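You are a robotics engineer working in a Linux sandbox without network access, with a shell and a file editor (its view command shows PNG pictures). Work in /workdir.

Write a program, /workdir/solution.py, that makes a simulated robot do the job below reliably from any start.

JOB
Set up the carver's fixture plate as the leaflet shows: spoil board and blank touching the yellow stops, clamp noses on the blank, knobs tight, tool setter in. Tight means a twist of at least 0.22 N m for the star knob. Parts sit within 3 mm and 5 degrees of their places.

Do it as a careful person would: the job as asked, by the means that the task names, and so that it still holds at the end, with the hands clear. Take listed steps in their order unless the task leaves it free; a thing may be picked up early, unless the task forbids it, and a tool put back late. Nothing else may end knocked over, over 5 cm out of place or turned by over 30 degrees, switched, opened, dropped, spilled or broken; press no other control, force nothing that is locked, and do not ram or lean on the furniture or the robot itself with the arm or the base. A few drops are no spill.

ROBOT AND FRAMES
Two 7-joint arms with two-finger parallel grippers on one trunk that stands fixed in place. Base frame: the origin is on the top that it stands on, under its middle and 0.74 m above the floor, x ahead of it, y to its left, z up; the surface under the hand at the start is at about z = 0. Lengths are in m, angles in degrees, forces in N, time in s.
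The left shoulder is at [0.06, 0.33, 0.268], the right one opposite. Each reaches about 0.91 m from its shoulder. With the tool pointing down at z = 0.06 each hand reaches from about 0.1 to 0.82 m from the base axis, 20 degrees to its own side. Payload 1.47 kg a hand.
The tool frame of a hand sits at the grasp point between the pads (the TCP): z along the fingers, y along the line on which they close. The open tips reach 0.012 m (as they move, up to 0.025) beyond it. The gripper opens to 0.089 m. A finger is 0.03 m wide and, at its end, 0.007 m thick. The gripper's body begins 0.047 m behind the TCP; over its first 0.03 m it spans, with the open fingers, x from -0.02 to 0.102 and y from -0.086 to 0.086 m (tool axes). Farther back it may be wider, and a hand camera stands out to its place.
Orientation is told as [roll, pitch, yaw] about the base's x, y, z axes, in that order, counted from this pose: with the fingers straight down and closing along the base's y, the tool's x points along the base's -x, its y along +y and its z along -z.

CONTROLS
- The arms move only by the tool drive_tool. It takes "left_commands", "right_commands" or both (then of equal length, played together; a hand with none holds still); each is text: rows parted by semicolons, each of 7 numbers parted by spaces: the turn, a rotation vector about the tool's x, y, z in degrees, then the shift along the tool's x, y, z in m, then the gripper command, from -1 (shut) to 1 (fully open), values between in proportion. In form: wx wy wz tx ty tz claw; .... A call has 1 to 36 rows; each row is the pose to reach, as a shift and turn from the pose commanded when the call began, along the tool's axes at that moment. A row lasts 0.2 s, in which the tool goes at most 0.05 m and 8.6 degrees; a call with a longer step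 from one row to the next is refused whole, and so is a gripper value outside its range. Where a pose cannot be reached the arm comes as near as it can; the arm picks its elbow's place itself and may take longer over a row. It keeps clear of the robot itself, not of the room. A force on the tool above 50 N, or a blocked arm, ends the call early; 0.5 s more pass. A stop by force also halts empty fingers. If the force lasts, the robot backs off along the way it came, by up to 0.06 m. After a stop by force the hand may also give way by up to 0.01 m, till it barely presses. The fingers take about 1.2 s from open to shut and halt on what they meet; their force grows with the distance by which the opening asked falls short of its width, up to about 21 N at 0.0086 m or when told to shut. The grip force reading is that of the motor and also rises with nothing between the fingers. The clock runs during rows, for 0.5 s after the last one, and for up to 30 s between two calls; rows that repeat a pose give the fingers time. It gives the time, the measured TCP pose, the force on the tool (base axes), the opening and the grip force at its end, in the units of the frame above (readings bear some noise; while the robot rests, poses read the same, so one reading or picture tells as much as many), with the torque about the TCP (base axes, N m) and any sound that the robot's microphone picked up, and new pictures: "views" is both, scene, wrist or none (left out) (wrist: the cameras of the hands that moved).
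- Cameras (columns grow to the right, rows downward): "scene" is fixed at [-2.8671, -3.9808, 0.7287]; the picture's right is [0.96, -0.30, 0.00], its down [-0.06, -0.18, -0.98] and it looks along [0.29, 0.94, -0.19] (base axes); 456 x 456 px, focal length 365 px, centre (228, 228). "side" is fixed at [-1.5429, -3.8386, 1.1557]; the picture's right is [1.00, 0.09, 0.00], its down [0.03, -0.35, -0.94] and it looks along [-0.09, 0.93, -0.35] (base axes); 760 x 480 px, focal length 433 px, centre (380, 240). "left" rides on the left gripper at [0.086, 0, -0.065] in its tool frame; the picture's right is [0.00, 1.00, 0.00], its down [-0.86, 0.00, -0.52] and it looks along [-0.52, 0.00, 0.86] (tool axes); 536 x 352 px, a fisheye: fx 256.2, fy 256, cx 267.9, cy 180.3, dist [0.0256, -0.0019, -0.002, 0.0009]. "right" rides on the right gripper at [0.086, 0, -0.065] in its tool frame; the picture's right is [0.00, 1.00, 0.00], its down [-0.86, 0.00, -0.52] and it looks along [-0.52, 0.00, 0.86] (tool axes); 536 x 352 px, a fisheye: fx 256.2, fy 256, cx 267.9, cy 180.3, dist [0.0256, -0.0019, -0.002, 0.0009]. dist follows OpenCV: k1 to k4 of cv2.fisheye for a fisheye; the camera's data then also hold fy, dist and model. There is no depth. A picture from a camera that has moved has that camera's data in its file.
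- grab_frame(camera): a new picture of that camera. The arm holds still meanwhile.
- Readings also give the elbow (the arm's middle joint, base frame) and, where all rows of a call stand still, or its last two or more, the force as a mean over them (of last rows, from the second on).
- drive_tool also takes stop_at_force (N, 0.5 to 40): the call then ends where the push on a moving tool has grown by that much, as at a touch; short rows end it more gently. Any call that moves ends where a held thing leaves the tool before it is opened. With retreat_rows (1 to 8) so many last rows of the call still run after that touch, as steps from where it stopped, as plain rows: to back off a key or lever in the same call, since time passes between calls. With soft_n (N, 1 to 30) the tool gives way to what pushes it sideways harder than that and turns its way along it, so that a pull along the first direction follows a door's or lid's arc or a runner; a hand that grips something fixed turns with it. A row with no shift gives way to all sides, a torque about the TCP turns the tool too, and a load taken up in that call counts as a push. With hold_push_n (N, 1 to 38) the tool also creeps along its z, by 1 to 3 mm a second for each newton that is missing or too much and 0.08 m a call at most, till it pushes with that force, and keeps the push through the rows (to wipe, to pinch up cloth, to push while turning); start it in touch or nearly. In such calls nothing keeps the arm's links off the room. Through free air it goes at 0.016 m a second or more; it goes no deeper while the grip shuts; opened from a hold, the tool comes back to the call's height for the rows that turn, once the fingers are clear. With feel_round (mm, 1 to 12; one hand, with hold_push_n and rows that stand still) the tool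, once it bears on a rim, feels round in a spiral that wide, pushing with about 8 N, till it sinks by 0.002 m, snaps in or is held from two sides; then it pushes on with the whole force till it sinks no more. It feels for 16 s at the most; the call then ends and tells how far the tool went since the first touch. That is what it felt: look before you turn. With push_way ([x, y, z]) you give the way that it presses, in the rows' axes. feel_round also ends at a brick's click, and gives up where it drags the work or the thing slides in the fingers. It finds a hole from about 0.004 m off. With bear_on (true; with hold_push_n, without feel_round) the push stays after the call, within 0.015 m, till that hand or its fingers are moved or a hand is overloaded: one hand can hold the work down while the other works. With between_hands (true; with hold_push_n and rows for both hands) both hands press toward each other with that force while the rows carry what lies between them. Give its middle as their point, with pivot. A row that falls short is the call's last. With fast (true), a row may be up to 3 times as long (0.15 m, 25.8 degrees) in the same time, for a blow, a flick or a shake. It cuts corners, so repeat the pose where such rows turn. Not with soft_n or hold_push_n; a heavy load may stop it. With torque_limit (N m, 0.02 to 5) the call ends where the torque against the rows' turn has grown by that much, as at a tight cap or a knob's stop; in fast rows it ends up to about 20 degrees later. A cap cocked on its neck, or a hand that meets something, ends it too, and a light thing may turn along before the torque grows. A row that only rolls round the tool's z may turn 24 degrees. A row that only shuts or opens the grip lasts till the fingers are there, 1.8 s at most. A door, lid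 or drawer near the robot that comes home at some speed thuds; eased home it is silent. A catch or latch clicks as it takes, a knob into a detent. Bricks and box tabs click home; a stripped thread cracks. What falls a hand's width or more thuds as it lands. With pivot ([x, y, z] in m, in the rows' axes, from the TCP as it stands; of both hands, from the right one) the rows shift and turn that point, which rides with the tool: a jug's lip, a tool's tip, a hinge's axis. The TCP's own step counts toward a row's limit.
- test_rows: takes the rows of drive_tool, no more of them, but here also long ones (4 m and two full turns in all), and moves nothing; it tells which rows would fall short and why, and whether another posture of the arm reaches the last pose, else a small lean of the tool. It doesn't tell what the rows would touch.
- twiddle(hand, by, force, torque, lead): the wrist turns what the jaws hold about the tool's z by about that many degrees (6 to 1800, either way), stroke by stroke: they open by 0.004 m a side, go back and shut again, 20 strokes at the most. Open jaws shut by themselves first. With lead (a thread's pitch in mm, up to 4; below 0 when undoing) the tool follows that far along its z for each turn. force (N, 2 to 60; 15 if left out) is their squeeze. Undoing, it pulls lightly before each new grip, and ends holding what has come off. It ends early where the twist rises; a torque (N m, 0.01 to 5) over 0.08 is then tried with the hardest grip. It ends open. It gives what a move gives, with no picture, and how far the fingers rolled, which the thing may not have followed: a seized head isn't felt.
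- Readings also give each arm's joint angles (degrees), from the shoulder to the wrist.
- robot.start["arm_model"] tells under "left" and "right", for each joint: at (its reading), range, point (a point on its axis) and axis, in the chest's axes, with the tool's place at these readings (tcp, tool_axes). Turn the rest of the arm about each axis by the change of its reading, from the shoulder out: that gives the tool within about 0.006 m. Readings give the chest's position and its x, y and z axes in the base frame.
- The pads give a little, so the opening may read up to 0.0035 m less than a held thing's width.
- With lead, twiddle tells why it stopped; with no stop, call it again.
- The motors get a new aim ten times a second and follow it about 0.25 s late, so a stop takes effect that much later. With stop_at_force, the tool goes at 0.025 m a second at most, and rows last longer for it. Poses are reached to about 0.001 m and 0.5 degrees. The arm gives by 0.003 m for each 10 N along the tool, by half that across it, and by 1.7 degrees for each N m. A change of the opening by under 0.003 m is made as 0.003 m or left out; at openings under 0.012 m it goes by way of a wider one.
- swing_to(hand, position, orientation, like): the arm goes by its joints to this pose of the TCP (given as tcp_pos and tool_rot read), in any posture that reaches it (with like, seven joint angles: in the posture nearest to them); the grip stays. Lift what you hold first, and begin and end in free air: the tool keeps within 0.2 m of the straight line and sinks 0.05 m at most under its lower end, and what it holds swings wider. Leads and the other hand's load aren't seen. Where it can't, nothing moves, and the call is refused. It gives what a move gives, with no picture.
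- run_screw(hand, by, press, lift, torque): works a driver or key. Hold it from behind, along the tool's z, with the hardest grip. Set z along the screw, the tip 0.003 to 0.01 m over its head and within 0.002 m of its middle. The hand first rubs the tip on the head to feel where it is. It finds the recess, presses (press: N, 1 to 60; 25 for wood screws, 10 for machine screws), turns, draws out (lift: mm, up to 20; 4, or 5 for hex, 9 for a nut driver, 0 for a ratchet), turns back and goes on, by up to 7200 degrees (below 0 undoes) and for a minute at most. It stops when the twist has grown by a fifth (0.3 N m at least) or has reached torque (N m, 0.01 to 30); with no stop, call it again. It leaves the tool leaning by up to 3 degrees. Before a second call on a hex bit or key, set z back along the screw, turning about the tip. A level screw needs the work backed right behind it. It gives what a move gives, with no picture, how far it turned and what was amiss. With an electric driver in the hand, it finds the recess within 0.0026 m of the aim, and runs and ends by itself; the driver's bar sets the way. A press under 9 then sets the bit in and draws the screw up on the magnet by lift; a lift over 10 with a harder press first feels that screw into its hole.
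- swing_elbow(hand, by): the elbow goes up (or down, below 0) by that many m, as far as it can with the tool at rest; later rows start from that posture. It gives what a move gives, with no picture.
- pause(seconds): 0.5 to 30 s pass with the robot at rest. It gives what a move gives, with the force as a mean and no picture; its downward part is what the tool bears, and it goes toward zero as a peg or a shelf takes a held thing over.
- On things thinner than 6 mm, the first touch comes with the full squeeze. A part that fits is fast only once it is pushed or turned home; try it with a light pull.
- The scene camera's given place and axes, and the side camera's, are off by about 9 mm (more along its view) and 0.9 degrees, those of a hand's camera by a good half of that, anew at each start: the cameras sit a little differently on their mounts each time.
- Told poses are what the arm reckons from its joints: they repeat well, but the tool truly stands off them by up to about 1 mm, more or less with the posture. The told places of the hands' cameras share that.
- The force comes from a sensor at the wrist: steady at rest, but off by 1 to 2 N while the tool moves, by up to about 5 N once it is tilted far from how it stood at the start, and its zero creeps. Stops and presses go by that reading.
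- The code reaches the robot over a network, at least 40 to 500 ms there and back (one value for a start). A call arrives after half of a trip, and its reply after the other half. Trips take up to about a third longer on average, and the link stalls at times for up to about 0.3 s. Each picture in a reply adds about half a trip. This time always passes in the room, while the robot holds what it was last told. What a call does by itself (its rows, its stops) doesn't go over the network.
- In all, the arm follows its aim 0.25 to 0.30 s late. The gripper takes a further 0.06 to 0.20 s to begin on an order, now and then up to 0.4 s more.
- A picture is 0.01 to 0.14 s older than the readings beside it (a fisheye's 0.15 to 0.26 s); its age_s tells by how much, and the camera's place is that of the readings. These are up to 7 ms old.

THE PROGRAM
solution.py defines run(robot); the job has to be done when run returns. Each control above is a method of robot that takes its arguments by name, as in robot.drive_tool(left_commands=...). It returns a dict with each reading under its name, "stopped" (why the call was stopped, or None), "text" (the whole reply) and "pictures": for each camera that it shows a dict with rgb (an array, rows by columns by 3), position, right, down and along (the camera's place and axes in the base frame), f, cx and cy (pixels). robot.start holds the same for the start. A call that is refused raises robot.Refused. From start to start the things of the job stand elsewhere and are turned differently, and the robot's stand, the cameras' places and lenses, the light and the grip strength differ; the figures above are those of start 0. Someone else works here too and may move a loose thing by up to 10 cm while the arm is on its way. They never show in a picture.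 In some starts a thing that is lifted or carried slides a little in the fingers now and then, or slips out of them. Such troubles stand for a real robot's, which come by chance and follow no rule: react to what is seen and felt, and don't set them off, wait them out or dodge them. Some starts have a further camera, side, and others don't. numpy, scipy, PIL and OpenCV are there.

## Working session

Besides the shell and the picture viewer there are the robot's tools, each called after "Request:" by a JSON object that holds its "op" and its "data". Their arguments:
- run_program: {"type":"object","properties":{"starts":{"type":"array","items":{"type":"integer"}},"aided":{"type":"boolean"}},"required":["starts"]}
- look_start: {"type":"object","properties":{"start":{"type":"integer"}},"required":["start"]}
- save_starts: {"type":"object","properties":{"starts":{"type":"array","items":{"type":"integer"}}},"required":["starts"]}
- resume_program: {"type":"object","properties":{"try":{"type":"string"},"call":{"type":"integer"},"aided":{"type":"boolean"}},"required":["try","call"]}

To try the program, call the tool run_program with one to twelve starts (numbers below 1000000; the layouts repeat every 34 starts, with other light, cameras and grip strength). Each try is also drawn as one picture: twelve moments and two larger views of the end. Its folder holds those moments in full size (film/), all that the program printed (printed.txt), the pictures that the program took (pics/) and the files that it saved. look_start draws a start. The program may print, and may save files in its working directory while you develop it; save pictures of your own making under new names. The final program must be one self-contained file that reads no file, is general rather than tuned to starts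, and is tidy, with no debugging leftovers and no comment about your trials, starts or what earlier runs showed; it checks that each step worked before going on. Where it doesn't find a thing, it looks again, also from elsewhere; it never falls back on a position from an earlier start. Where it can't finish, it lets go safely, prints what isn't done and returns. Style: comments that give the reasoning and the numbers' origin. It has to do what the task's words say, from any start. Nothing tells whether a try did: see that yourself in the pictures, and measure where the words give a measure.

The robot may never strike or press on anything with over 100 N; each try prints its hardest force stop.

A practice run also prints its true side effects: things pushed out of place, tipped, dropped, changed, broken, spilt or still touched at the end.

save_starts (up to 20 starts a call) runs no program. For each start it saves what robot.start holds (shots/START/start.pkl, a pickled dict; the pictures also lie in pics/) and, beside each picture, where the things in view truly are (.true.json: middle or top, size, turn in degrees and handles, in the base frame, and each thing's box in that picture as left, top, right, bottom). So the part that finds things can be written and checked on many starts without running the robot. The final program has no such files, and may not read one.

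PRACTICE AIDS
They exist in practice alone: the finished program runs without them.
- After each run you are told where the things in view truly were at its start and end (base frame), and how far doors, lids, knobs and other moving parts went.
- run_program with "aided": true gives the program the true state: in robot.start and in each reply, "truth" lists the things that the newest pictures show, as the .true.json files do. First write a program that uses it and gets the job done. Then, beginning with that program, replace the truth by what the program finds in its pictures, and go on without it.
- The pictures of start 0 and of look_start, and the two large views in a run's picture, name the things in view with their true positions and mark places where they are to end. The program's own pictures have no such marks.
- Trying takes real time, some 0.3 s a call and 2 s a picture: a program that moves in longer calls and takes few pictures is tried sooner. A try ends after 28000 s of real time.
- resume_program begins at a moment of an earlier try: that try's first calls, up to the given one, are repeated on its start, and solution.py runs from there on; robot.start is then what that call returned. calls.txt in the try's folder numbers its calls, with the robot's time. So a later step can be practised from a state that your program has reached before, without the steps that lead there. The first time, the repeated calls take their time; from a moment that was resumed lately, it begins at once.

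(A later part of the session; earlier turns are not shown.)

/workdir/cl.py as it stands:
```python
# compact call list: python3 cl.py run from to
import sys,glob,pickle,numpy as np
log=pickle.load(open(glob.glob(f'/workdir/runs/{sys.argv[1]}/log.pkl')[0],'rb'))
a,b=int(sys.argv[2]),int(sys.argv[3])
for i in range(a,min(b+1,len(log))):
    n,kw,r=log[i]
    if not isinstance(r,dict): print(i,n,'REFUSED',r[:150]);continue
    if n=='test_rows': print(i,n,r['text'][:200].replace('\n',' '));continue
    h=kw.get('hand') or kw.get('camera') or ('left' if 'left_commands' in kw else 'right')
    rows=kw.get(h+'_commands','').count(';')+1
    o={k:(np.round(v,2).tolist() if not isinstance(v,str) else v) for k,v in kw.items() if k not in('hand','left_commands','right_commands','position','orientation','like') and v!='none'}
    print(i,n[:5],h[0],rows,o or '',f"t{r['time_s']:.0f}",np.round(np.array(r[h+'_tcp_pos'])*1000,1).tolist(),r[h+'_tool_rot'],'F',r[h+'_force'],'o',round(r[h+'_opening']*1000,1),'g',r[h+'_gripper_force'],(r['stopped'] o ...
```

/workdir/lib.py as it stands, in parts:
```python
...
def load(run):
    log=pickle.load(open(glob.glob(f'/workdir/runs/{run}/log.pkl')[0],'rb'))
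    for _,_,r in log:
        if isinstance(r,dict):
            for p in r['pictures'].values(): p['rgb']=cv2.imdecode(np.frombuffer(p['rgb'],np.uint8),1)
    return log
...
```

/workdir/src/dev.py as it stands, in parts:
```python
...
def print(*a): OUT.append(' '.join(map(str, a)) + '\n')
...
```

Request:
{"op": "run_program", "data": {"starts": [13,3,9,24,27,0], "aided": true}}

```text
start 13: the program ran to its end; ended at 1485 s after 514 calls; force stops 0; side effects: none; picture: runs/016_start13/film.png
truly, at the start (base frame, m): yellow stop middle [0.479, -0.017, 0.018], turned -153.0 degrees; red heel post middle [0.518, 0.209, 0.021], turned 13.0 degrees; blue strap clamp middle [0.166, -0.091, 0.005], turned 157.0 degrees; yellow stop middle [0.154, 0.096, 0.018], turned -10.0 degrees; red heel post middle [0.272, 0.214, 0.021], turned -159.0 degrees; blue strap clamp middle [0.162, -0.248, 0.005], turned -144.0 degrees; yellow stop middle [0.224, 0.082, 0.018], turned 43.0 degrees; red heel post middle [0.501, 0.311, 0.021], turned -29.0 degrees; blue strap clamp middle [0.32, -0.386, 0.005], turned -36.0 degrees; spoil board middle [0.115, 0.179, 0.005], turned 0.0 degrees; thick carving blank middle [0.349, 0.219, 0.009], turned -91.0 degrees; green tool setter middle [0.312, -0.472, 0.016], turned -73.0 degrees; star knob middle [0.415, -0.58, 0.012], turned 175.0 degrees; star knob middle [0.233, -0.514, 0.012], turned 151.0 degrees; star knob middle [0.509, -0.46, 0.012], turned -130.0 degrees; leaflet middle [0.609, -0.157, 0.133], turned -91.0 degrees
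truly, at the end (base frame, m): yellow stop middle [0.333, -0.004, 0.023], turned -169.0 degrees; red heel post middle [0.421, -0.102, 0.026], turned -18.0 degrees; blue strap clamp middle [0.393, -0.103, 0.051], turned 90.0 degrees; yellow stop middle [0.37, -0.152, 0.023], turned -79.0 degrees; blue strap clamp middle [0.274, -0.151, 0.051], turned -90.0 degrees; yellow stop middle [0.37, -0.052, 0.024], turned -11.0 degrees; red heel post middle [0.245, -0.054, 0.026], turned -46.0 degrees; blue strap clamp middle [0.275, -0.053, 0.051], turned -90.0 degrees; spoil board middle [0.334, -0.102, 0.023], turned 90.0 degrees; thick carving blank middle [0.334, -0.102, 0.037], turned 89.0 degrees; green tool setter middle [0.404, -0.21, 0.026], turned 73.0 degrees; star knob middle [0.283, -0.054, 0.067], turned 17.0 degrees; star knob middle [0.283, -0.15, 0.067], turned -39.0 degrees; star knob middle [0.383, -0.102, 0.067], turned 140.0 degrees
blank: it did not come up with the hand.
strap clamp: it did not come up with the hand.
The fixture is set up.
calls 515 cpu 46

start 3: the program ran to its end; ended at 1433 s after 480 calls; force stops 0; side effects: none; picture: runs/016_start3/film.png
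truly, at the start (base frame, m): yellow stop middle [0.068, 0.175, 0.018], turned -4.0 degrees; red heel post middle [0.523, 0.398, 0.021], turned -47.0 degrees; blue strap clamp middle [0.469, -0.39, 0.005], turned 156.0 degrees; yellow stop middle [0.411, 0.471, 0.018], turned 143.0 degrees; red heel post middle [0.257, 0.355, 0.021], turned 49.0 degrees; blue strap clamp middle [0.37, -0.266, 0.005], turned 118.0 degrees; yellow stop middle [0.201, 0.242, 0.018], turned 28.0 degrees; red heel post middle [0.513, 0.129, 0.021], turned 4.0 degrees; blue strap clamp middle [0.046, -0.144, 0.005], turned -74.0 degrees; spoil board middle [0.258, 0.257, 0.005], turned -89.0 degrees; thick carving blank middle [0.341, 0.313, 0.009], turned -90.0 degrees; green tool setter middle [0.29, -0.226, 0.016], turned -86.0 degrees; star knob middle [0.334, -0.391, 0.012], turned -2.0 degrees; star knob middle [0.453, -0.258, 0.012], turned 88.0 degrees; star knob middle [0.223, -0.252, 0.012], turned -95.0 degrees; drilled post block middle [0.453, 0.273, 0.01], turned -90.0 degrees
truly, at the end (base frame, m): yellow stop middle [0.37, -0.052, 0.023], turned 11.0 degrees; red heel post middle [0.245, 0.046, 0.026], turned 172.0 degrees; blue strap clamp middle [0.275, -0.049, 0.051], turned -90.0 degrees; yellow stop middle [0.333, 0.097, 0.023], turned 147.0 degrees; red heel post middle [0.421, -0.002, 0.026], turned -34.0 degrees; blue strap clamp middle [0.275, 0.046, 0.051], turned -90.0 degrees; yellow stop middle [0.37, 0.048, 0.023], turned 11.0 degrees; blue strap clamp middle [0.391, -0.001, 0.051], turned 90.0 degrees; spoil board middle [0.334, -0.001, 0.023], turned -90.0 degrees; thick carving blank middle [0.334, -0.001, 0.037], turned 90.0 degrees; green tool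 setter middle [0.403, -0.11, 0.026], turned -78.0 degrees; star knob middle [0.283, 0.046, 0.067], turned -147.0 degrees; star knob middle [0.283, -0.05, 0.067], turned -106.0 degrees; star knob middle [0.383, -0.002, 0.067], turned 94.0 degrees
The blank is not in its place.
The fixture is set up.
calls 481 cpu 37

start 9: the program ran to its end; ended at 1393 s after 495 calls; force stops 0; side effects: none; picture: runs/016_start9/film.png
truly, at the start (base frame, m): yellow stop middle [0.282, 0.478, 0.018], turned -88.0 degrees; red heel post middle [0.365, 0.526, 0.021], turned 118.0 degrees; blue strap clamp middle [0.473, 0.059, 0.005], turned -3.0 degrees; yellow stop middle [0.096, 0.123, 0.018], turned -95.0 degrees; red heel post middle [0.114, 0.259, 0.021], turned -60.0 degrees; blue strap clamp middle [0.427, -0.242, 0.005], turned 66.0 degrees; yellow stop middle [0.552, 0.37, 0.018], turned 87.0 degrees; red heel post middle [0.199, 0.298, 0.021], turned -155.0 degrees; blue strap clamp middle [0.126, -0.077, 0.005], turned 94.0 degrees; spoil board middle [0.272, 0.352, 0.005], turned -88.0 degrees; thick carving blank middle [0.354, 0.385, 0.009], turned -87.0 degrees; green tool setter middle [0.444, -0.085, 0.016], turned 160.0 degrees; star knob middle [0.224, -0.108, 0.012], turned -46.0 degrees; star knob middle [0.364, -0.126, 0.012], turned 165.0 degrees; star knob middle [0.163, -0.198, 0.012], turned 75.0 degrees; drilled post block middle [0.453, 0.373, 0.01], turned -90.0 degrees
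truly, at the end (base frame, m): yellow stop middle [0.37, 0.148, 0.023], turned 169.0 degrees; red heel post middle [0.421, 0.098, 0.026], turned 134.0 degrees; blue strap clamp middle [0.274, 0.049, 0.051], turned -90.0 degrees; yellow stop middle [0.37, 0.048, 0.023], turned -56.0 degrees; blue strap clamp middle [0.392, 0.099, 0.051], turned 90.0 degrees; yellow stop middle [0.333, 0.197, 0.023], turned 79.0 degrees; red heel post middle [0.245, 0.146, 0.026], turned 175.0 degrees; blue strap clamp middle [0.275, 0.146, 0.051], turned -90.0 degrees; spoil board middle [0.334, 0.099, 0.023], turned -90.0 degrees; thick carving blank middle [0.334, 0.099, 0.037], turned -90.0 degrees; green tool setter middle [0.403, -0.011, 0.026], turned -177.0 degrees; star knob middle [0.283, 0.146, 0.067], turned 108.0 degrees; star knob middle [0.383, 0.098, 0.067], turned -89.0 degrees; star knob middle [0.283, 0.05, 0.067], turned 102.0 degrees
strap clamp: it had to be pushed into the open.
The fixture is set up.
calls 496 cpu 51

start 24: the program ran to its end; ended at 1647 s after 565 calls; force stops 0; side effects: none; picture: runs/016_start24/film.png
truly, at the start (base frame, m): yellow stop middle [0.551, 0.327, 0.018], turned 32.0 degrees; red heel post middle [0.369, 0.277, 0.021], turned 113.0 degrees; blue strap clamp middle [0.296, -0.172, 0.005], turned 177.0 degrees; yellow stop middle [0.48, 0.157, 0.018], turned 17.0 degrees; red heel post middle [0.445, 0.529, 0.021], turned 87.0 degrees; blue strap clamp middle [0.479, -0.043, 0.005], turned 154.0 degrees; yellow stop middle [0.261, 0.334, 0.018], turned 91.0 degrees; red heel post middle [0.479, 0.22, 0.011], turned 88.0 degrees; blue strap clamp middle [0.321, -0.376, 0.005], turned 115.0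 degrees; spoil board middle [0.176, 0.35, 0.005], turned -83.0 degrees; thick carving blank middle [0.338, 0.4, 0.009], turned -99.0 degrees; green tool setter middle [0.343, -0.254, 0.016], turned 19.0 degrees; star knob middle [0.458, -0.166, 0.012], turned -88.0 degrees; star knob middle [0.561, -0.208, 0.012], turned -145.0 degrees; star knob middle [0.283, -0.288, 0.012], turned -153.0 degrees; leaflet middle [0.622, 0.068, 0.133], turned -90.0 degrees
truly, at the end (base frame, m): red heel post middle [0.245, 0.146, 0.026], turned 83.0 degrees; blue strap clamp middle [0.392, 0.098, 0.051], turned 90.0 degrees; yellow stop middle [0.37, 0.048, 0.023], turned 34.0 degrees; red heel post middle [0.421, 0.098, 0.026], turned 21.0 degrees; blue strap clamp middle [0.274, 0.146, 0.051], turned -90.0 degrees; yellow stop middle [0.37, 0.148, 0.024], turned 101.0 degrees; red heel post middle [0.245, 0.051, 0.026], turned -155.0 degrees; blue strap clamp middle [0.274, 0.05, 0.051], turned -90.0 degrees; spoil board middle [0.334, 0.098, 0.023], turned 90.0 degrees; thick carving blank middle [0.334, 0.097, 0.037], turned 90.0 degrees; green tool setter middle [0.404, -0.01, 0.026], turned 56.0 degrees; star knob middle [0.283, 0.146, 0.067], turned 91.0 degrees; star knob middle [0.383, 0.098, 0.067], turned 11.0 degrees; star knob middle [0.283, 0.05, 0.067], turned -47.0 degrees
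spoil board: there is no room to set it down as it is held.
red heel post: it does not sit in the fingers as planned.
red heel post: it does not sit in the fingers as planned.
The fixture is set up.
calls 566 cpu 55

start 27: the program ran to its end; ended at 2118 s after 743 calls; force stops 2, the hardest at 77 N; side effects: none; picture: runs/016_start27/film.png
truly, at the start (base frame, m): yellow stop middle [0.343, 0.163, 0.008], turned -4.0 degrees; red heel post middle [0.43, 0.103, 0.021], turned -66.0 degrees; blue strap clamp middle [0.311, -0.254, 0.005], turned 163.0 degrees; yellow stop middle [0.586, 0.298, 0.018], turned 131.0 degrees; red heel post middle [0.201, 0.201, 0.021], turned -61.0 degrees; blue strap clamp middle [0.444, -0.395, 0.005], turned 80.0 degrees; yellow stop middle [0.206, 0.261, 0.018], turned 170.0 degrees; red heel post middle [0.529, 0.342, 0.021], turned -45.0 degrees; blue strap clamp middle [0.227, -0.229, 0.005], turned 45.0 degrees; spoil board middle [0.067, 0.197, 0.005], turned 2.0 degrees; thick carving blank middle [0.29, 0.299, 0.009], turned -90.0 degrees; green tool setter middle [0.373, -0.341, 0.016], turned 3.0 degrees; star knob middle [0.232, -0.499, 0.012], turned -51.0 degrees; star knob middle [0.211, -0.357, 0.012], turned -38.0 degrees; star knob middle [0.287, -0.402, 0.012], turned -108.0 degrees; leaflet middle [0.566, -0.056, 0.133], turned -88.0 degrees
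truly, at the end (base frame, m): yellow stop middle [0.32, -0.052, 0.023], turned 75.0 degrees; red heel post middle [0.371, -0.002, 0.026], turned -80.0 degrees; blue strap clamp middle [0.225, 0.046, 0.051], turned -90.0 degrees; yellow stop middle [0.283, 0.097, 0.023], turned -169.0 degrees; red heel post middle [0.195, 0.046, 0.026], turned -148.0 degrees; blue strap clamp middle [0.224, -0.049, 0.051], turned -90.0 degrees; yellow stop middle [0.32, 0.048, 0.023], turned 101.0 degrees; red heel post middle [0.195, -0.05, 0.026], turned -94.0 degrees; blue strap clamp middle [0.342, -0.001, 0.051], turned 90.0 degrees; spoil board middle [0.284, -0.001, 0.023], turned -90.0 degrees; thick carving blank middle [0.284, -0.001, 0.037], turned -90.0 degrees; green tool setter middle [0.353, -0.11, 0.026], turned -53.0 degrees; star knob middle [0.333, -0.002, 0.067], turned 180.0 degrees; star knob middle [0.233, -0.05, 0.067], turned -64.0 degrees; star knob middle [0.233, 0.046, 0.067], turned -146.0 degrees
 board: swing_to was refused: it found no way there; nothing moved.
[228] REFUSED swing_to it found no way there; nothing moved
spoil board: the left arm was stopped on its way: stopped (left hand): the force on the tool passed its limit at 50 N (the readings are from after the stop); the commanded pose is now the measured one.
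spoil board: the left arm finds no free way.
spoil board: the left arm finds no free way.
spoil board: the left arm finds no free way.
spoil board: the left arm finds no free way.
spoil board: the left arm finds no free way.
[231] REFUSED swing_to it found no way there; nothing moved
[233] REFUSED swing_to it found no way there; nothing moved
spoil board: swing_to was refused: it found no way there; nothing moved.
spoil board: there is no room to set it down as it is held.
[344] !!! heard thud
red heel post: the right arm was stopped on its way: stopped (right hand): the held thing left the tool; the commanded pose is now the measured one.
red heel post: the fingers did not close on it.
[477] REFUSED swing_to it found no way there; nothing moved
red heel post: the left arm was stopped on its way: stopped (left hand): the force on the tool passed its limit at 77 N (the readings are from after the stop); the commanded pose is now the measured one.
red heel post: there is no room to set it down as it is held.
strap clamp: it did not come up with the hand.
[604] REFUSED swing_to it found no way there; nothing moved
The fixture is set up.
calls 744 cpu 111

start 0: the program ran to its end; ended at 1608 s after 550 calls; force stops 0; side effects: none; picture: runs/016_start0/film.png
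truly, at the start (base frame, m): yellow stop middle [0.533, 0.228, 0.008], turned -79.0 degrees; red heel post middle [0.614, 0.264, 0.021], turned 148.0 degrees; blue strap clamp middle [0.474, -0.451, 0.005], turned -41.0 degrees; yellow stop middle [0.325, 0.307, 0.018], turned 171.0 degrees; red heel post middle [0.186, -0.003, 0.011], turned 91.0 degrees; blue strap clamp middle [0.34, -0.363, 0.005], turned 128.0 degrees; yellow stop middle [0.629, 0.112, 0.018], turned 94.0 degrees; red heel post middle [0.445, 0.329, 0.021], turned 36.0 degrees; blue strap clamp middle [0.16, -0.243, 0.005], turned 8.0 degrees; spoil board middle [0.095, 0.149, 0.005], turned 168.0 degrees; thick carving blank middle [0.346, 0.154, 0.009], turned -84.0 degrees; green tool setter middle [0.168, -0.48, 0.016], turned 41.0 degrees; star knob middle [0.363, -0.462, 0.012], turned 110.0 degrees; star knob middle [0.417, -0.549, 0.012], turned 112.0 degrees; star knob middle [0.175, -0.375, 0.012], turned -22.0 degrees; leaflet middle [0.581, -0.148, 0.133], turned -91.0 degrees
truly, at the end (base frame, m): yellow stop middle [0.37, -0.152, 0.023], turned 124.0 degrees; red heel post middle [0.421, -0.102, 0.026], turned 44.0 degrees; blue strap clamp middle [0.274, -0.15, 0.051], turned -90.0 degrees; yellow stop middle [0.37, -0.052, 0.023], turned 73.0 degrees; red heel post middle [0.245, -0.149, 0.026], turned -77.0 degrees; blue strap clamp middle [0.273, -0.054, 0.051], turned -90.0 degrees; yellow stop middle [0.333, -0.003, 0.023], turned -33.0 degrees; red heel post middle [0.245, -0.054, 0.026], turned -108.0 degrees; blue strap clamp middle [0.391, -0.102, 0.051], turned 89.0 degrees; spoil board middle [0.334, -0.101, 0.023], turned -90.0 degrees; thick carving blank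 middle [0.334, -0.101, 0.037], turned -90.0 degrees; green tool setter middle [0.404, -0.209, 0.026], turned 161.0 degrees; star knob middle [0.283, -0.054, 0.067], turned -30.0 degrees; star knob middle [0.383, -0.102, 0.067], turned -55.0 degrees; star knob middle [0.283, -0.15, 0.067], turned 118.0 degrees
yellow stop: the fingers did not close on it.
red heel post: no hand can get at it.
red heel post: no hand can get at it.
The fixture is set up.
calls 551 cpu 68
```

```bash
cd /workdir; grep -v "   check" runs/016_start27/dev.txt | cut -c1-230 | head -120
```

```text
[40] surveyed; missing {}
[52] grip yellow stop left tilt 0 open 0.016 at [0.586 0.299 0.018] fit [ 0.81 -0.14  0.04] 0.2436 0.2385 0.58916086 q [2, 26, 1, 115, -1, 39, -41]
[57] in hand [-0.88  0.1   0.86] -1.14 0.2442 0.1918 
[57] plate [-0.129 -0.104  0.166]
[60] insert [0. 0. 0.] [ 0.183  0.168 -0.056] [0.3 0.4 1. ]
[81] grip yellow stop right tilt 0 open 0.016 at [0.206 0.262 0.017] fit [0.91 0.28 0.09] 0.2879 0.283 0.6658544 q [75, 39, 2, 92, -1, 48, 34]
[85] in hand [-1.04 -0.12  1.17] -0.2528 0.1181 0.0715 
[85] plate [ 0.029 -0.019  0.051]
[88] insert [0. 0. 0.] [-0.03 -0.41 11.63] [-0.1 -0.3 -0.1]
[90] insert [1.2 0.  0. ] [ 1.37 -0.31  0.33] [-0.2 -0.2  0.2]
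[109] grip yellow stop right tilt 0 open 0.0156 at [0.342 0.163 0.007] fit [-1.4  -0.06  0.12] 0.1687 0.1664 0.9784527 q [62, 34, -2, 105, 1, 41, -26]
[114] in hand [-0.78 -0.08  1.73] 0.631 0.2931 0.1786 
[117] lay by 0.5767 [0.343 0.162 0.008]
[136] grip yellow stop right tilt 60 open 0.0156 at [ 0.56  -0.382  0.008] fit [ 0.574 -0.037  0.047] 0.3838 0.3824 0.9145196 q [-73, 68, 56, 98, 1, 65, -117]
[141] in hand [0.218 0.038 0.073] 3.8 0.2706 0.1409 SLID
yellow stop: there is no room to set it down as it is held.
[144] in hand [-0.341  0.087  0.032] -0.87 0.1245 0.1025 
[147] lay by -1.04 [ 0.419 -0.501  0.123]
[165] grip yellow stop right tilt 60 open 0.0156 at [ 0.56  -0.381  0.008] fit [0.85 0.27 0.05] 0.4069 0.4052 0.93408376 q [-72, 68, 56, 97, 0, 66, -116]
[170] in hand [ 0.239 -0.167 -0.107] 1.53 0.0703 0.0685 
[173] lay by -0.2087 [ 0.56  -0.381  0.008]
[185] grip yellow stop right tilt 0 open 0.0156 at [ 0.541 -0.482  0.018] fit [1.3 0.3 0.1] 0.2359 0.2347 0.672928 q [-17, 22, -1, 121, 1, 37, -4]
[190] in hand [-1.    0.04  1.47] 0.1924 0.1793 0.1152 
[190] plate [ 0.068  0.052 -0.08 ]
[193] insert [0. 0. 0.] [ 0.416 -0.384  0.695] [-0.1 -0.2  0.9]
spoil board: the left arm finds no free way.
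[219] grip spoil board left tilt 60 open 0.0559 at [0.068 0.196 0.005] fit [0.191 0.539 0.105] 0.1138 0.118 0.99793506 q [-140, 31, -62, 161, 1, 60, 149]
spoil board: the left arm finds no free way.
spoil board: the left arm finds no free way.
spoil board: the left arm finds no free way.
[222] REFUSED swing_to it found no way there; nothing moved
[224] REFUSED swing_to it found no way there; nothing moved
[227] REFUSED swing_to it found no way there; nothing moved
spoil board: swing_to was refused: it found no way there; nothing moved.
[228] REFUSED swing_to it found no way there; nothing moved
[230] swing off by 34.7 deg
spoil board: the left arm was stopped on its way: stopped (left hand): the force on the tool passed its limit at 50 N (the readings are from after the stop); the commanded pose is now the measured one.
spoil board: the left arm finds no free way.
spoil board: the left arm finds no free way.
spoil board: the left arm finds no free way.
spoil board: the left arm finds no free way.
spoil board: the left arm finds no free way.
[231] REFUSED swing_to it found no way there; nothing moved
[233] REFUSED swing_to it found no way there; nothing moved
spoil board: swing_to was refused: it found no way there; nothing moved.
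[234] swing off by 79.8 deg
[236] in hand [-0.75  0.23  3.28] -5.13 0.4936 0.1214 SLID
spoil board: there is no room to set it down as it is held.
[241] in hand [-1.16 -0.38 -1.67] 1.36 0.055 0.0235 
[244] lay by -3.04 [0.377 0.46  0.108]
[258] grip spoil board left tilt 0 open 0.0559 at [0.525 0.31  0.005] fit [1.28 0.27 0.3 ] 0.0925 0.0919 0.99767375 q [3, 20, 2, 129, -1, 31, 101]
[263] in hand [-1.18  0.25  3.32] -2.37 0.3873 0.1377 SLID
[265] in hand [-0.71 -0.01  0.22] 0.1374 0.1176 0.101 
[265] plate [ 0.132 -0.085  0.165]
[268] board [-0.12  0.03 -1.14]
[277] push [1. 0. 0.] -2.09 8.94
[283] push [0. 1. 0.] -2.33 8.61
[289] push [1. 0. 0.] -1.89 8.94
[303] grip blank right tilt 0 open 0.0559 at [0.29  0.298 0.008] fit [ 1.26 -0.09  0.21] 0.1362 0.3969 0.99307585 q [68, 58, 5, 62, -5, 60, -18]
[307] in hand [0.405 0.129 0.335] -0.2773 0.082 0.0816 
[307] plate [0.324 0.303 0.343]
[310] board [ 0.12 -0.17 -0.81]
[319] push [1. 0. 0.] -1.92 8.95
[325] push [0. 1. 0.] -1.78 8.56
[331] push [1. 0. 0.] -2.12 8.95
[342] grip red heel post right tilt 0 open 0.0217 at [0.201 0.202 0.02 ] fit [-1.33  0.01 -0.09] 0.0604 0.0593 0.9491504 q [74, 30, 1, 109, -1, 41, 78]
[344] !!! heard thud
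[345] swing off by 34.5 deg
red heel post: the right arm was stopped on its way: stopped (right hand): the held thing left the tool; the commanded pose is now the measured one.
[356] grip red heel post right tilt 0 open 0.022 at [0.431 0.104 0.02 ] fit [-0.12   0.041  0.058] 0.1077 0.0995 0.9363531 q [47, 33, 3, 104, -2, 43, -114]
[360] in hand [-0.127  0.009  0.575] 1.33 0.0558 0.0346 
[360] plate [ 0.053 -0.341 -0.05 ]
[363] insert [0. 0. 0.] [ 0.105 -0.034 -0.416] [0.  0.4 0.8]
[376] grip red heel post right tilt 0 open 0.022 at [0.202 0.202 0.02 ] fit [0.478 0.037 0.108] 0.0515 0.0486 0.9309172 q [73, 30, 3, 109, -2, 41, -26]
[380] in hand [-0.54  0.03  0.95] 0.96 0.055 0.0452 
[380] plate [-0.174  0.321 -0.059]
[383] insert [0. 0. 0.] [0.349 0.304 0.187] [-0.6  0.4  1. ]
[398] grip red heel post left tilt 0 open 0.041 at [0.582 0.356 0.011] fit [0.226 0.431 0.132] 0.1929 0.192 0.9294385 q [-4, 27, 1, 116, 0, 37, -100]
[402] in hand [-0.61  0.1   1.12] -0.1751 0.1596 0.1238 
[405] lay by 0.2198 [0.582 0.356 0.011]
[418] grip red heel post left tilt 30 open 0.0217 at [0.54  0.398 0.011] fit [-0.537  0.114  0.18 ] 0.1244 0.72 0.77872235 q [7, 42, -31, 98, 40, 76, 19]
[423] in hand [-0.012  0.168  0.679] 0.4918 0.0115 0.0099 
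[426] lay by -0.4127 [0.54  0.398 0.011]
red heel post: the fingers did not close on it.
[452] grip red heel post left tilt 0 open 0.0217 at [0.371 0.397 0.011] fit [-1.24  0.15  0.02] 0.1114 0.1152 0.9836625 q [21, -2, -35, 160, -3, 22, 72]
[456] in hand [-0.78 -0.01  0.06] -1.13 0.0523 0.0417 
[459] lay by -0.1332 [0.371 0.396 0.011]
[473] grip red heel post left tilt 30 open 0.0217 at [0.542 0.319 0.011] fit [-0.499  0.001  0.089] 0.2347 0.6335 0.78575176 q [-11, 26, 0, 120, 41, 48, 48]
[477] REFUSED swing_to it found no way there; nothing moved
red heel post: the left arm was stopped on its way: stopped (left hand): the force on the tool passed its limit at 77 N (the readings are from after the stop); the commanded pose is now the measured one.
[483] in hand [ -1.32   0.19 -11.01] -17.11 0.5268 0.0672 SLID
red heel post: there is no room to set it down as it is held.
[486] in hand [ 2.86 -0.08 -2.03] 3.15 0.1449 0.1121 
[489] lay by 2.86 [0.443 0.455 0.129]
[503] grip red heel post left tilt 30 open 0.0217 at [0.258 0.239 0.011] fit [-0.122  0.142  0.012] 0.184 0.185 0.764269 q [53, 4, -26, 151, 0, 56, -3]
[508] in hand [-0.061  0.164  0.318] 0.74 0.0126 0.0143 
[511] lay by -0.073 [0.258 0.239 0.011]
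[524] grip red heel post left tilt 0 open 0.0217 at [0.36  0.458 0.021] fit [-0.137  0.117  0.05 ] 0.0735 0.0676 0.91330963 q [2, -5, -26, 158, -5, 26, 101]
[528] in hand [-0.54  0.1   0.96] 1.23 0.0359 0.022 
[528] plate [-0.537 -0.435  0.257]
[531] insert [0. 0. 0.] [ 0.87 -0.09 -0.36] [-1.1  0.1  2. ]
[543] grip strap clamp left tilt 0 open 0.0239 at [ 0.227 -0.229  0.005] fit [0.457 0.257 0.077] 0.0568 0.05 0.9411984 q [74, 38, -1, 98, 1, 44, 27]
[547] in hand [-0.612  0.036 -0.009] -1.23 0.0541 0.0226 
[547] plate [-0.11  0.98 -0.14]
[550] insert [0. 0. 0.] [ 0.211 -0.174  0.201] [-1.6 -0.2  2.1]
[562] grip strap clamp left tilt 0 open 0.0239 at [ 0.311 -0.253  0.005] fit [-0.536  0.22   0.03 ] 0.0771 0.0438 0.9803131 q [66, 44, 1, 87, 0, 48, -41]
[566] in hand [0.094 0.066 0.205] -0.1337 0.0231 0.0227 
[566] plate [ 0.024 -0.316  0.023]
[569] insert [0. 0. 0.] [-0.132 -0.271 -0.529] [-1.3 -0.5  2.2]
[583] grip strap clamp right tilt 0 open 0.0239 at [ 0.443 -0.395  0.005] fit [ 0.74  0.09 -0.  ] 0.0482 0.2356 0.9573422 q [2, 10, -11, 145, 4, 26, -3]
strap clamp: it did not come up with the hand.
[601] grip strap clamp right tilt 30 open 0.0099 at [ 0.442 -0.387  0.015] fit [2.51 0.17 0.06] 0.128 0.1261 0.702181 q [29, 2, -36, 154, 101, 15, 71]
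[604] REFUSED swing_to it found no way there; nothing moved
[608] in hand [-0.37  0.01  2.63] -0.78 0.2428 0.0901 SLID
[610] in hand [ 0.183  0.03  -0.264] 0.1259 0.0956 0.0848 
[613] lay by -0.0635 [ 0.339 -0.503  0.144]
[629] grip strap clamp right tilt 60 open 0.0239 at [ 0.34  -0.502  0.041] fit [0.82 0.07 0.01] 0.0889 0.0939 0.67414 q [15, 65, -61, 95, 31, 112, 146]
[634] in hand [-0.2   0.06  0.77] -0.4306 0.2246 0.1996 
[634] plate [-0.147  0.287  0.016]
[637] insert [0. 0. 0.] [0.109 0.128 0.574] [-0.1  0.2  1.4]
```

```bash
cd /workdir && python3 cl.py 016_start27 470 484 j | cut -c1-330; echo; python3 cl.py 016_start27 216 236 j | cut -c1-330; echo;  python3 cl.py 016_start27 341 348 j | cut -c1-330; python3 - <<'EOF'
import pickle
log=pickle.load(open('/workdir/runs/016_start27/log.pkl','rb'))
for i in (476,477,478,479,222,224,227,228,229,230,231,233,234): print(i,log[i][0],{k:([round(x,3) for x in v] if isinstance(v,list) else v[:60]) for k,v in log[i][1].items()})
print(log[478][2]['text'])
EOF
```

```text
470 drive l 20 {'stop_at_force': 8} t1079 [542.4, 332.0, 39.0] [0.0, -30.0, -90.3] F [-1.1, -0.2, 1.3] o 38.4 g 0.1   [-11.1, 25.0, 0.2, 119.4, 39.9, 49.6, 48.6]
471 drive l 5 {'stop_at_force': 8} t1081 [542.4, 332.5, 31.9] [0.0, -29.9, -89.8] F [-1.0, -0.5, 1.2] o 38.4 g 0.1   [-11.1, 25.8, 0.3, 119.6, 40.7, 48.5, 48.2]
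472 drive l 2  t1083 [542.3, 332.5, 31.8] [0.0, -29.9, -89.8] F [-0.9, -0.3, 1.2] o 21.7 g 27.9   [-11.1, 25.8, 0.3, 119.6, 40.7, 48.5, 48.2]
473 drive l 2 {'views': 'wrist'} t1084 [542.2, 332.5, 31.8] [0.0, -29.9, -89.8] F [-1.0, -0.5, 1.4] o 21.7 g 28.0   [-11.1, 25.8, 0.3, 119.6, 40.7, 48.5, 48.2]
474 drive l 4  t1086 [542.0, 331.9, 46.6] [0.0, -29.9, -89.8] F [-1.2, -0.2, 0.8] o 21.7 g 27.7   [-11.0, 23.8, 0.0, 119.8, 39.8, 50.0, 49.5]
475 drive l 4  t1088 [541.6, 332.3, 137.0] [0.0, -29.9, -89.8] F [-1.2, -0.3, 0.9] o 21.7 g 28.1   [-10.5, 13.5, -1.7, 118.1, 34.6, 60.3, 57.3]
476 swing l 1  t1090 [541.8, 331.5, 276.9] [0.1, -1.2, -89.9] F [-0.8, 0.0, 0.9] o 21.7 g 27.9   [-1.0, 0.7, 0.3, 108.0, 1.3, 71.2, 88.9]
477 swing_to REFUSED it found no way there; nothing moved
478 drive l 14  t1094 [439.7, 437.2, 158.9] [0.0, 10.2, -89.7] F [-0.7, -0.6, 1.1] o 21.7 g 28.0   [-5.7, -10.3, -5.5, 140.8, -14.7, 48.4, 88.9]
479 swing l 1  t1096 [389.8, 398.6, 31.7] [-18.2, 18.5, -94.1] F [-1.3, -0.5, 5.8] o 21.7 g 27.9 stopped (left hand): the force on the tool passed its limit at 77 N (the readings are from  [37.7, 12.7, -38.7, 142.2, -15.9, 46.0, 100.3]
480 drive l 5  t1098 [388.7, 398.4, 144.3] [-18.0, 18.3, -93.8] F [-0.7, 0.1, 0.6] o 21.7 g 27.8   [38.5, -7.2, -37.8, 137.4, -24.2, 68.7, 103.7]
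481 swing l 1  t1100 [420.4, 433.6, 140.6] [-1.7, 5.2, -70.5] F [-1.2, 0.0, 0.8] o 21.7 g 28.0   [49.4, -19.2, -61.3, 141.0, -27.0, 54.4, 116.4]
482 swing l 1  t1102 [450.9, 440.1, 139.2] [-0.1, 60.0, -60.3] F [-1.2, 0.1, 0.8] o 21.7 g 27.6   [61.8, 39.7, -60.5, 117.3, -17.5, 75.0, 126.9]
483 drive l 2 {'views': 'wrist'} t1104 [450.7, 440.3, 139.2] [-0.1, 59.9, -60.4] F [-1.2, 0.0, 0.9] o 21.7 g 27.6   [61.8, 39.6, -60.5, 117.4, -17.5, 75.0, 126.9]
484 swing l 1  t1109 [309.6, 264.6, 306.2] [-0.6, -0.8, -162.4] F [-0.9, -0.6, 0.6] o 21.7 g 27.8   [32.9, -44.7, -12.2, 139.9, -8.6, 85.2, 42.6]

216 drive l 20 {'stop_at_force': 8} t493 [35.8, 194.8, 34.6] [-0.3, 60.2, -178.1] F [-0.5, -0.6, 0.9] o 71.4 g 0.0   [-138.3, 29.3, -64.7, 160.9, -1.1, 61.5, 149.0]
217 drive l 5 {'stop_at_force': 8} t495 [35.8, 194.5, 26.7] [0.7, 59.7, -176.7] F [-0.5, -0.6, 1.0] o 71.4 g 0.1   [-140.4, 30.8, -62.2, 160.8, 0.8, 59.6, 148.8]
218 drive l 2  t497 [35.7, 194.6, 26.8] [0.7, 59.6, -176.7] F [-0.6, -0.5, 1.2] o 55.9 g 27.5   [-140.3, 30.7, -62.3, 160.8, 0.7, 59.6, 148.8]
219 drive l 2 {'views': 'wrist'} t498 [35.7, 194.6, 26.8] [0.7, 59.6, -176.7] F [-0.7, -0.6, 1.4] o 55.9 g 27.7   [-140.3, 30.7, -62.3, 160.8, 0.7, 59.6, 148.8]
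220 drive l 4  t500 [35.7, 194.7, 41.6] [0.6, 59.9, -176.7] F [-0.4, -0.6, 0.1] o 55.9 g 26.9   [-135.9, 27.2, -68.3, 161.2, -2.9, 62.9, 150.5]
221 drive l 4  t502 [35.7, 194.3, 131.6] [0.6, 60.0, -176.8] F [-0.2, -0.7, -0.1] o 55.9 g 27.2   [-96.7, 33.6, -109.8, 161.6, -4.7, 81.5, 140.5]
222 swing_to REFUSED it found no way there; nothing moved
223 drive l 14  t512 [-165.3, 281.3, 215.1] [-33.8, 41.2, 118.0] F [-0.3, -0.8, 0.0] o 55.9 g 27.5   [-79.9, 16.8, -102.7, 129.1, -4.4, 102.2, 121.5]
224 swing_to REFUSED it found no way there; nothing moved
225 drive l 19  t517 [-152.2, 241.9, 503.8] [-3.2, 1.4, 116.0] F [-0.1, -0.2, -0.1] o 55.9 g 27.2   [-62.3, 36.4, -160.6, 97.7, 10.2, 119.3, 74.2]
226 swing l 1  t520 [-257.3, 441.8, 334.2] [-32.2, -7.7, 78.5] F [-0.8, -0.5, 0.1] o 55.9 g 27.4   [-77.0, 9.2, -95.5, 99.6, 13.2, 114.1, 82.9]
227 swing_to REFUSED it found no way there; nothing moved
228 swing_to REFUSED it found no way there; nothing moved
229 drive l 14  t526 [-206.1, 475.4, 372.6] [-1.7, -0.2, 52.9] F [-0.3, -0.6, -0.1] o 55.9 g 27.5   [-37.3, 47.7, -141.4, 119.7, 26.9, 101.2, 48.8]
230 swing l 1  t527 [-190.0, 542.4, 260.2] [-15.6, -17.9, 46.1] F [0.1, -2.9, 0.2] o 55.9 g 27.4 stopped (left hand): the force on the tool passed its limit at 50 N (the readings are from  [-42.5, 30.7, -119.6, 122.2, 31.6, 99.0, 50.3]
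231 swing_to REFUSED it found no way there; nothing moved
232 drive l 20  t542 [-93.4, 354.3, 430.7] [-17.0, -5.9, 85.2] F [-0.2, -0.4, 0.1] o 55.9 g 27.0   [-53.9, 50.3, -155.8, 114.5, 13.5, 129.0, 50.9]
233 swing_to REFUSED it found no way there; nothing moved
234 swing l 1  t548 [212.7, 429.6, 437.3] [-0.9, -2.6, 15.5] F [-0.9, -0.3, 0.1] o 55.9 g 26.8   [107.0, 55.3, -166.8, 120.8, 14.4, 112.0, 135.8]
235 swing l 1  t551 [407.4, 442.2, 131.1] [-0.6, 59.6, -30.3] F [-0.7, -0.7, 0.4] o 55.9 g 26.9   [61.0, 96.1, -93.5, 103.6, 35.5, 108.1, 94.8]
236 drive l 2 {'views': 'wrist'} t552 [407.4, 442.2, 132.0] [0.2, 59.9, -29.6] F [-0.5, -0.5, 0.3] o 55.9 g 26.6   [61.1, 96.2, -93.5, 103.6, 35.4, 108.0, 95.0]

341 drive r 2  t803 [201.8, 202.2, 43.2] [0.0, 0.1, 177.7] F [-0.5, 0.3, 0.7] o 21.7 g 27.9   [73.9, 29.7, 1.4, 109.1, -1.1, 41.2, 78.2]
342 drive r 2 {'views': 'wrist'} t804 [201.8, 202.3, 43.2] [0.0, 0.1, 177.7] F [-0.4, 0.5, 0.8] o 21.7 g 27.8   [73.9, 29.7, 1.4, 109.1, -1.1, 41.2, 78.2]
343 drive r 4  t806 [201.4, 202.0, 59.0] [0.0, 0.1, 177.7] F [-0.3, 0.2, 0.1] o 21.7 g 28.1   [73.8, 27.9, 1.5, 109.0, -1.1, 43.1, 78.1]
344 drive r 4  t808 [201.2, 202.4, 149.2] [0.0, 0.1, 177.7] F [-0.2, 0.2, 0.3] o 15.6 g 1.2   [73.3, 19.7, 2.1, 104.7, -0.9, 55.5, 78.1]
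345 swing r 1  t809 [201.1, 202.4, 148.9] [0.0, 0.1, 177.7] F [-0.2, 0.2, 0.5] o 0.0 g 22.3 stopped (right hand): the held thing left the tool; the commanded pose is now the measured  [73.3, 19.8, 2.1, 104.8, -0.9, 55.4, 78.1]
346 drive r 2  t811 [201.1, 202.4, 148.8] [0.0, 0.1, 177.7] F [0.0, 0.3, 0.8] o 39.9 g 0.0   [73.3, 19.8, 2.1, 104.8, -0.9, 55.4, 78.1]
347 drive r 2 {'views': 'wrist'} t812 [201.1, 202.4, 148.8] [0.0, 0.1, 177.7] F [-0.4, 0.4, 0.5] o 39.9 g 0.1   [73.3, 19.8, 2.1, 104.8, -0.9, 55.4, 78.1]
348 drive r 2  t814 [201.1, 202.4, 148.8] [0.0, 0.1, 177.7] F [-0.3, 0.4, 0.6] o 36.9 g 0.0   [73.3, 19.8, 2.1, 104.8, -0.9, 55.4, 78.1]
476 swing_to {'hand': 'left', 'position': [0.542, 0.332, 0.277], 'orientation': [-0.001, -1.336, -89.847], 'like': [-0.569, 0.788, -0.287, 107.962, 1.417, 71.28, 88.848]}
477 swing_to {'hand': 'left', 'position': [0.44, 0.438, 0.159], 'orientation': [-0.002, 10.331, -90.007], 'like': [108.088, 20.356, -120.78, 141.003, 9.999, 47.621, 69.433]}
478 drive_tool {'left_commands': '1.99710 -0.34801 0.31686 0.00508 -0.00491 0.02616 -1.00000; ', 'views': 'none'}
479 swing_to {'hand': 'left', 'position': [0.36, 0.415, -0.002], 'orientation': [-25.703, 21.296, -96.682], 'like': [45.151, 23.85, -45.036, 142.553, -8.304, 44.728, 94.46]}
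222 swing_to {'hand': 'left', 'position': [-0.166, 0.281, 0.214], 'orientation': [-33.734, 41.402, 118.156], 'like': [-106.919, -7.986, -69.779, 128.153, -15.489, 106.026, 141.165]}
224 swing_to {'hand': 'left', 'position': [-0.153, 0.241, 0.504], 'orientation': [-3.313, 1.556, 116.048], 'like': [-117.138, -49.571, -29.757, 94.707, -26.278, 130.552, 141.831]}
227 swing_to {'hand': 'left', 'position': [-0.062, 0.625, 0.43], 'orientation': [-14.631, -24.16, 31.259], 'like': [-90.995, -18.809, -30.492, 101.66, 15.373, 108.706, 92.352]}
228 swing_to {'hand': 'left', 'position': [-0.206, 0.476, 0.373], 'orientation': [-1.513, -0.5, 52.91], 'like': [-96.119, -42.495, -34.341, 120.474, -21.594, 97.426, 107.626]}
229 drive_tool {'left_commands': '1.36858 0.54321 1.34228 0.00007 0.00261 0.01020 -1.00000; 2.', 'views': 'none'}
230 swing_to {'hand': 'left', 'position': [-0.113, 0.619, 0.244], 'orientation': [-29.017, -32.967, 38.665], 'like': [-57.769, 11.011, -84.887, 115.603, 29.468, 103.312, 59.862]}
231 swing_to {'hand': 'left', 'position': [-0.095, 0.354, 0.43], 'orientation': [-17.347, -5.987, 85.494], 'like': [-129.277, -49.007, -23.38, 116.146, -3.968, 122.321, 119.532]}
233 swing_to {'hand': 'left', 'position': [-0.084, 0.551, 0.319], 'orientation': [-53.563, -21.884, 53.312], 'like': [-78.562, 0.561, -61.994, 110.023, 18.524, 123.608, 83.795]}
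234 swing_to {'hand': 'left', 'position': [0.213, 0.43, 0.437], 'orientation': [-1.021, -2.534, 15.362], 'like': [27.193, 78.269, -162.635, 113.463, 30.889, 142.766, 70.848]}
time_s: 1094.4
left_tcp_pos: [0.4397, 0.4372, 0.1589]
left_tool_rot: [0.0, 10.2, -89.7]
left_force: [-0.7, -0.6, 1.1]
left_wrist_torque: [0.03, -0.09, 0.02]
left_opening: 0.0217
left_gripper_force: 28.0
left_joint angles: [-5.7, -10.3, -5.5, 140.8, -14.7, 48.4, 88.9]
left_elbow: [0.0588, 0.335, 0.5661]
right_tcp_pos: [0.2569, -0.3298, 0.6409]
right_tool_rot: [-0.2, 14.9, -179.8]
right_force: [-0.3, 0.5, 0.8]
right_wrist_torque: [-0.11, -0.01, -0.03]
right_opening: 0.0395
right_gripper_force: 0.1
right_joint angles: [0.1, -30.0, -0.2, 70.1, 0.2, 125.0, -0.1]
right_elbow: [-0.041, -0.33, 0.5481]
left joints allow a turn about the tool's z of: [270.0, -90.0]
chest position: [0.0001, -0.0001, 0.2679]
chest axes: [[1.0, 0.0001, 0.0], [-0.0001, 1.0, 0.0], [0.0, 0.0, 1.0]]
stops so far: 1, the hardest at 50 N
```

```bash
cd /workdir && cat t29.py; ls runs
```

```text
from lib import *
def pairs(a,q,oq,opening):
    hand=hand_balls(opening);_,mid,rad=a.chain.balls(q[None],hand);mid=mid[0]
    _,th,tr=a.other.chain.balls(oq[None],hand_balls(.089))
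    car=np.r_[a.chain.carriers,np.full(len(hand),7)]
    out={}
    for nm,B in (('mast',MAST[:-1]),('head',MAST[-1:]),('ocol',a.other.chain.column),('other',np.c_[th[0],tr]),('col',a.chain.column)):
        g=cdist(mid,B[:,:3])-B[:,3]-rad[:,None]
        if nm=='col':g[car<=2]=9
        i,j=np.unravel_index(g.argmin(),g.shape);out[nm]=(round(g.min(),3),int(car[i]),int(i),int(j))
    g=cdist(mid,mid)-rad-rad[:,None];g[~(car[:,None]+3<=car)]=9;i,j=np.unravel_index(g.argmin(),g.shape);out['self']=(round(g.min(),3),int(car[i]),int(car[j]))
    return out
if __name__=="__main__":
  rows=[]
  for run in sys.argv[1:]:
    log=load(run);b=Bench(Fake(log[0][2]));last=log[0][2];seen=set()
    for i,(n,kw,r) in enumerate(log):
      if n=='swing_to':
          a=[x for x in b.arms if x.side==kw['hand']][0];q1=np.radians(kw['like']);key=str(np.round(q1,1))
          if key not in seen:
              seen.add(key);ok=isinstance(r,dict)
              p=pairs(a,q1,np.radians(last[a.other.side+'_joint angles']),last[a.side+'_opening'])
              miss=abs(np.array(r[a.side+'_joint angles'])-kw['like'])[[1,3,4,5,6]].max() if ok else -1
              rows.append((run,i,miss,p,np.round(kw['position'],3),np.round(kw['orientation']),np.round(kw['like'])))
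      if isinstance(r,dict):last=r
  for r in rows:
      if r[2]<0 or r[2]>12:print(*r[:2],round(r[2]),{k:(float(v[0]),*v[1:]) for k,v in r[3].items()},*r[4:])
  for k in rows[0][3]:
      print(k,sorted((float(r[3][k][0]),*r[3][k][1:]) for r in rows if 0<=r[2]<=12)[:8])
003_start0
004_start0
005_start0
006_start0
007_start0
007_start23
007_start9
008_start16
009_start2
010_start13
010_start4
011_start5
012_start4
013_start13
013_start4
013_start5
013_start7
014_start1
014_start13
014_start3
014_start5
014_start6
014_start7
014_start8
014_start9
015_start7
016_start0
016_start13
016_start24
016_start27
016_start3
016_start9
```

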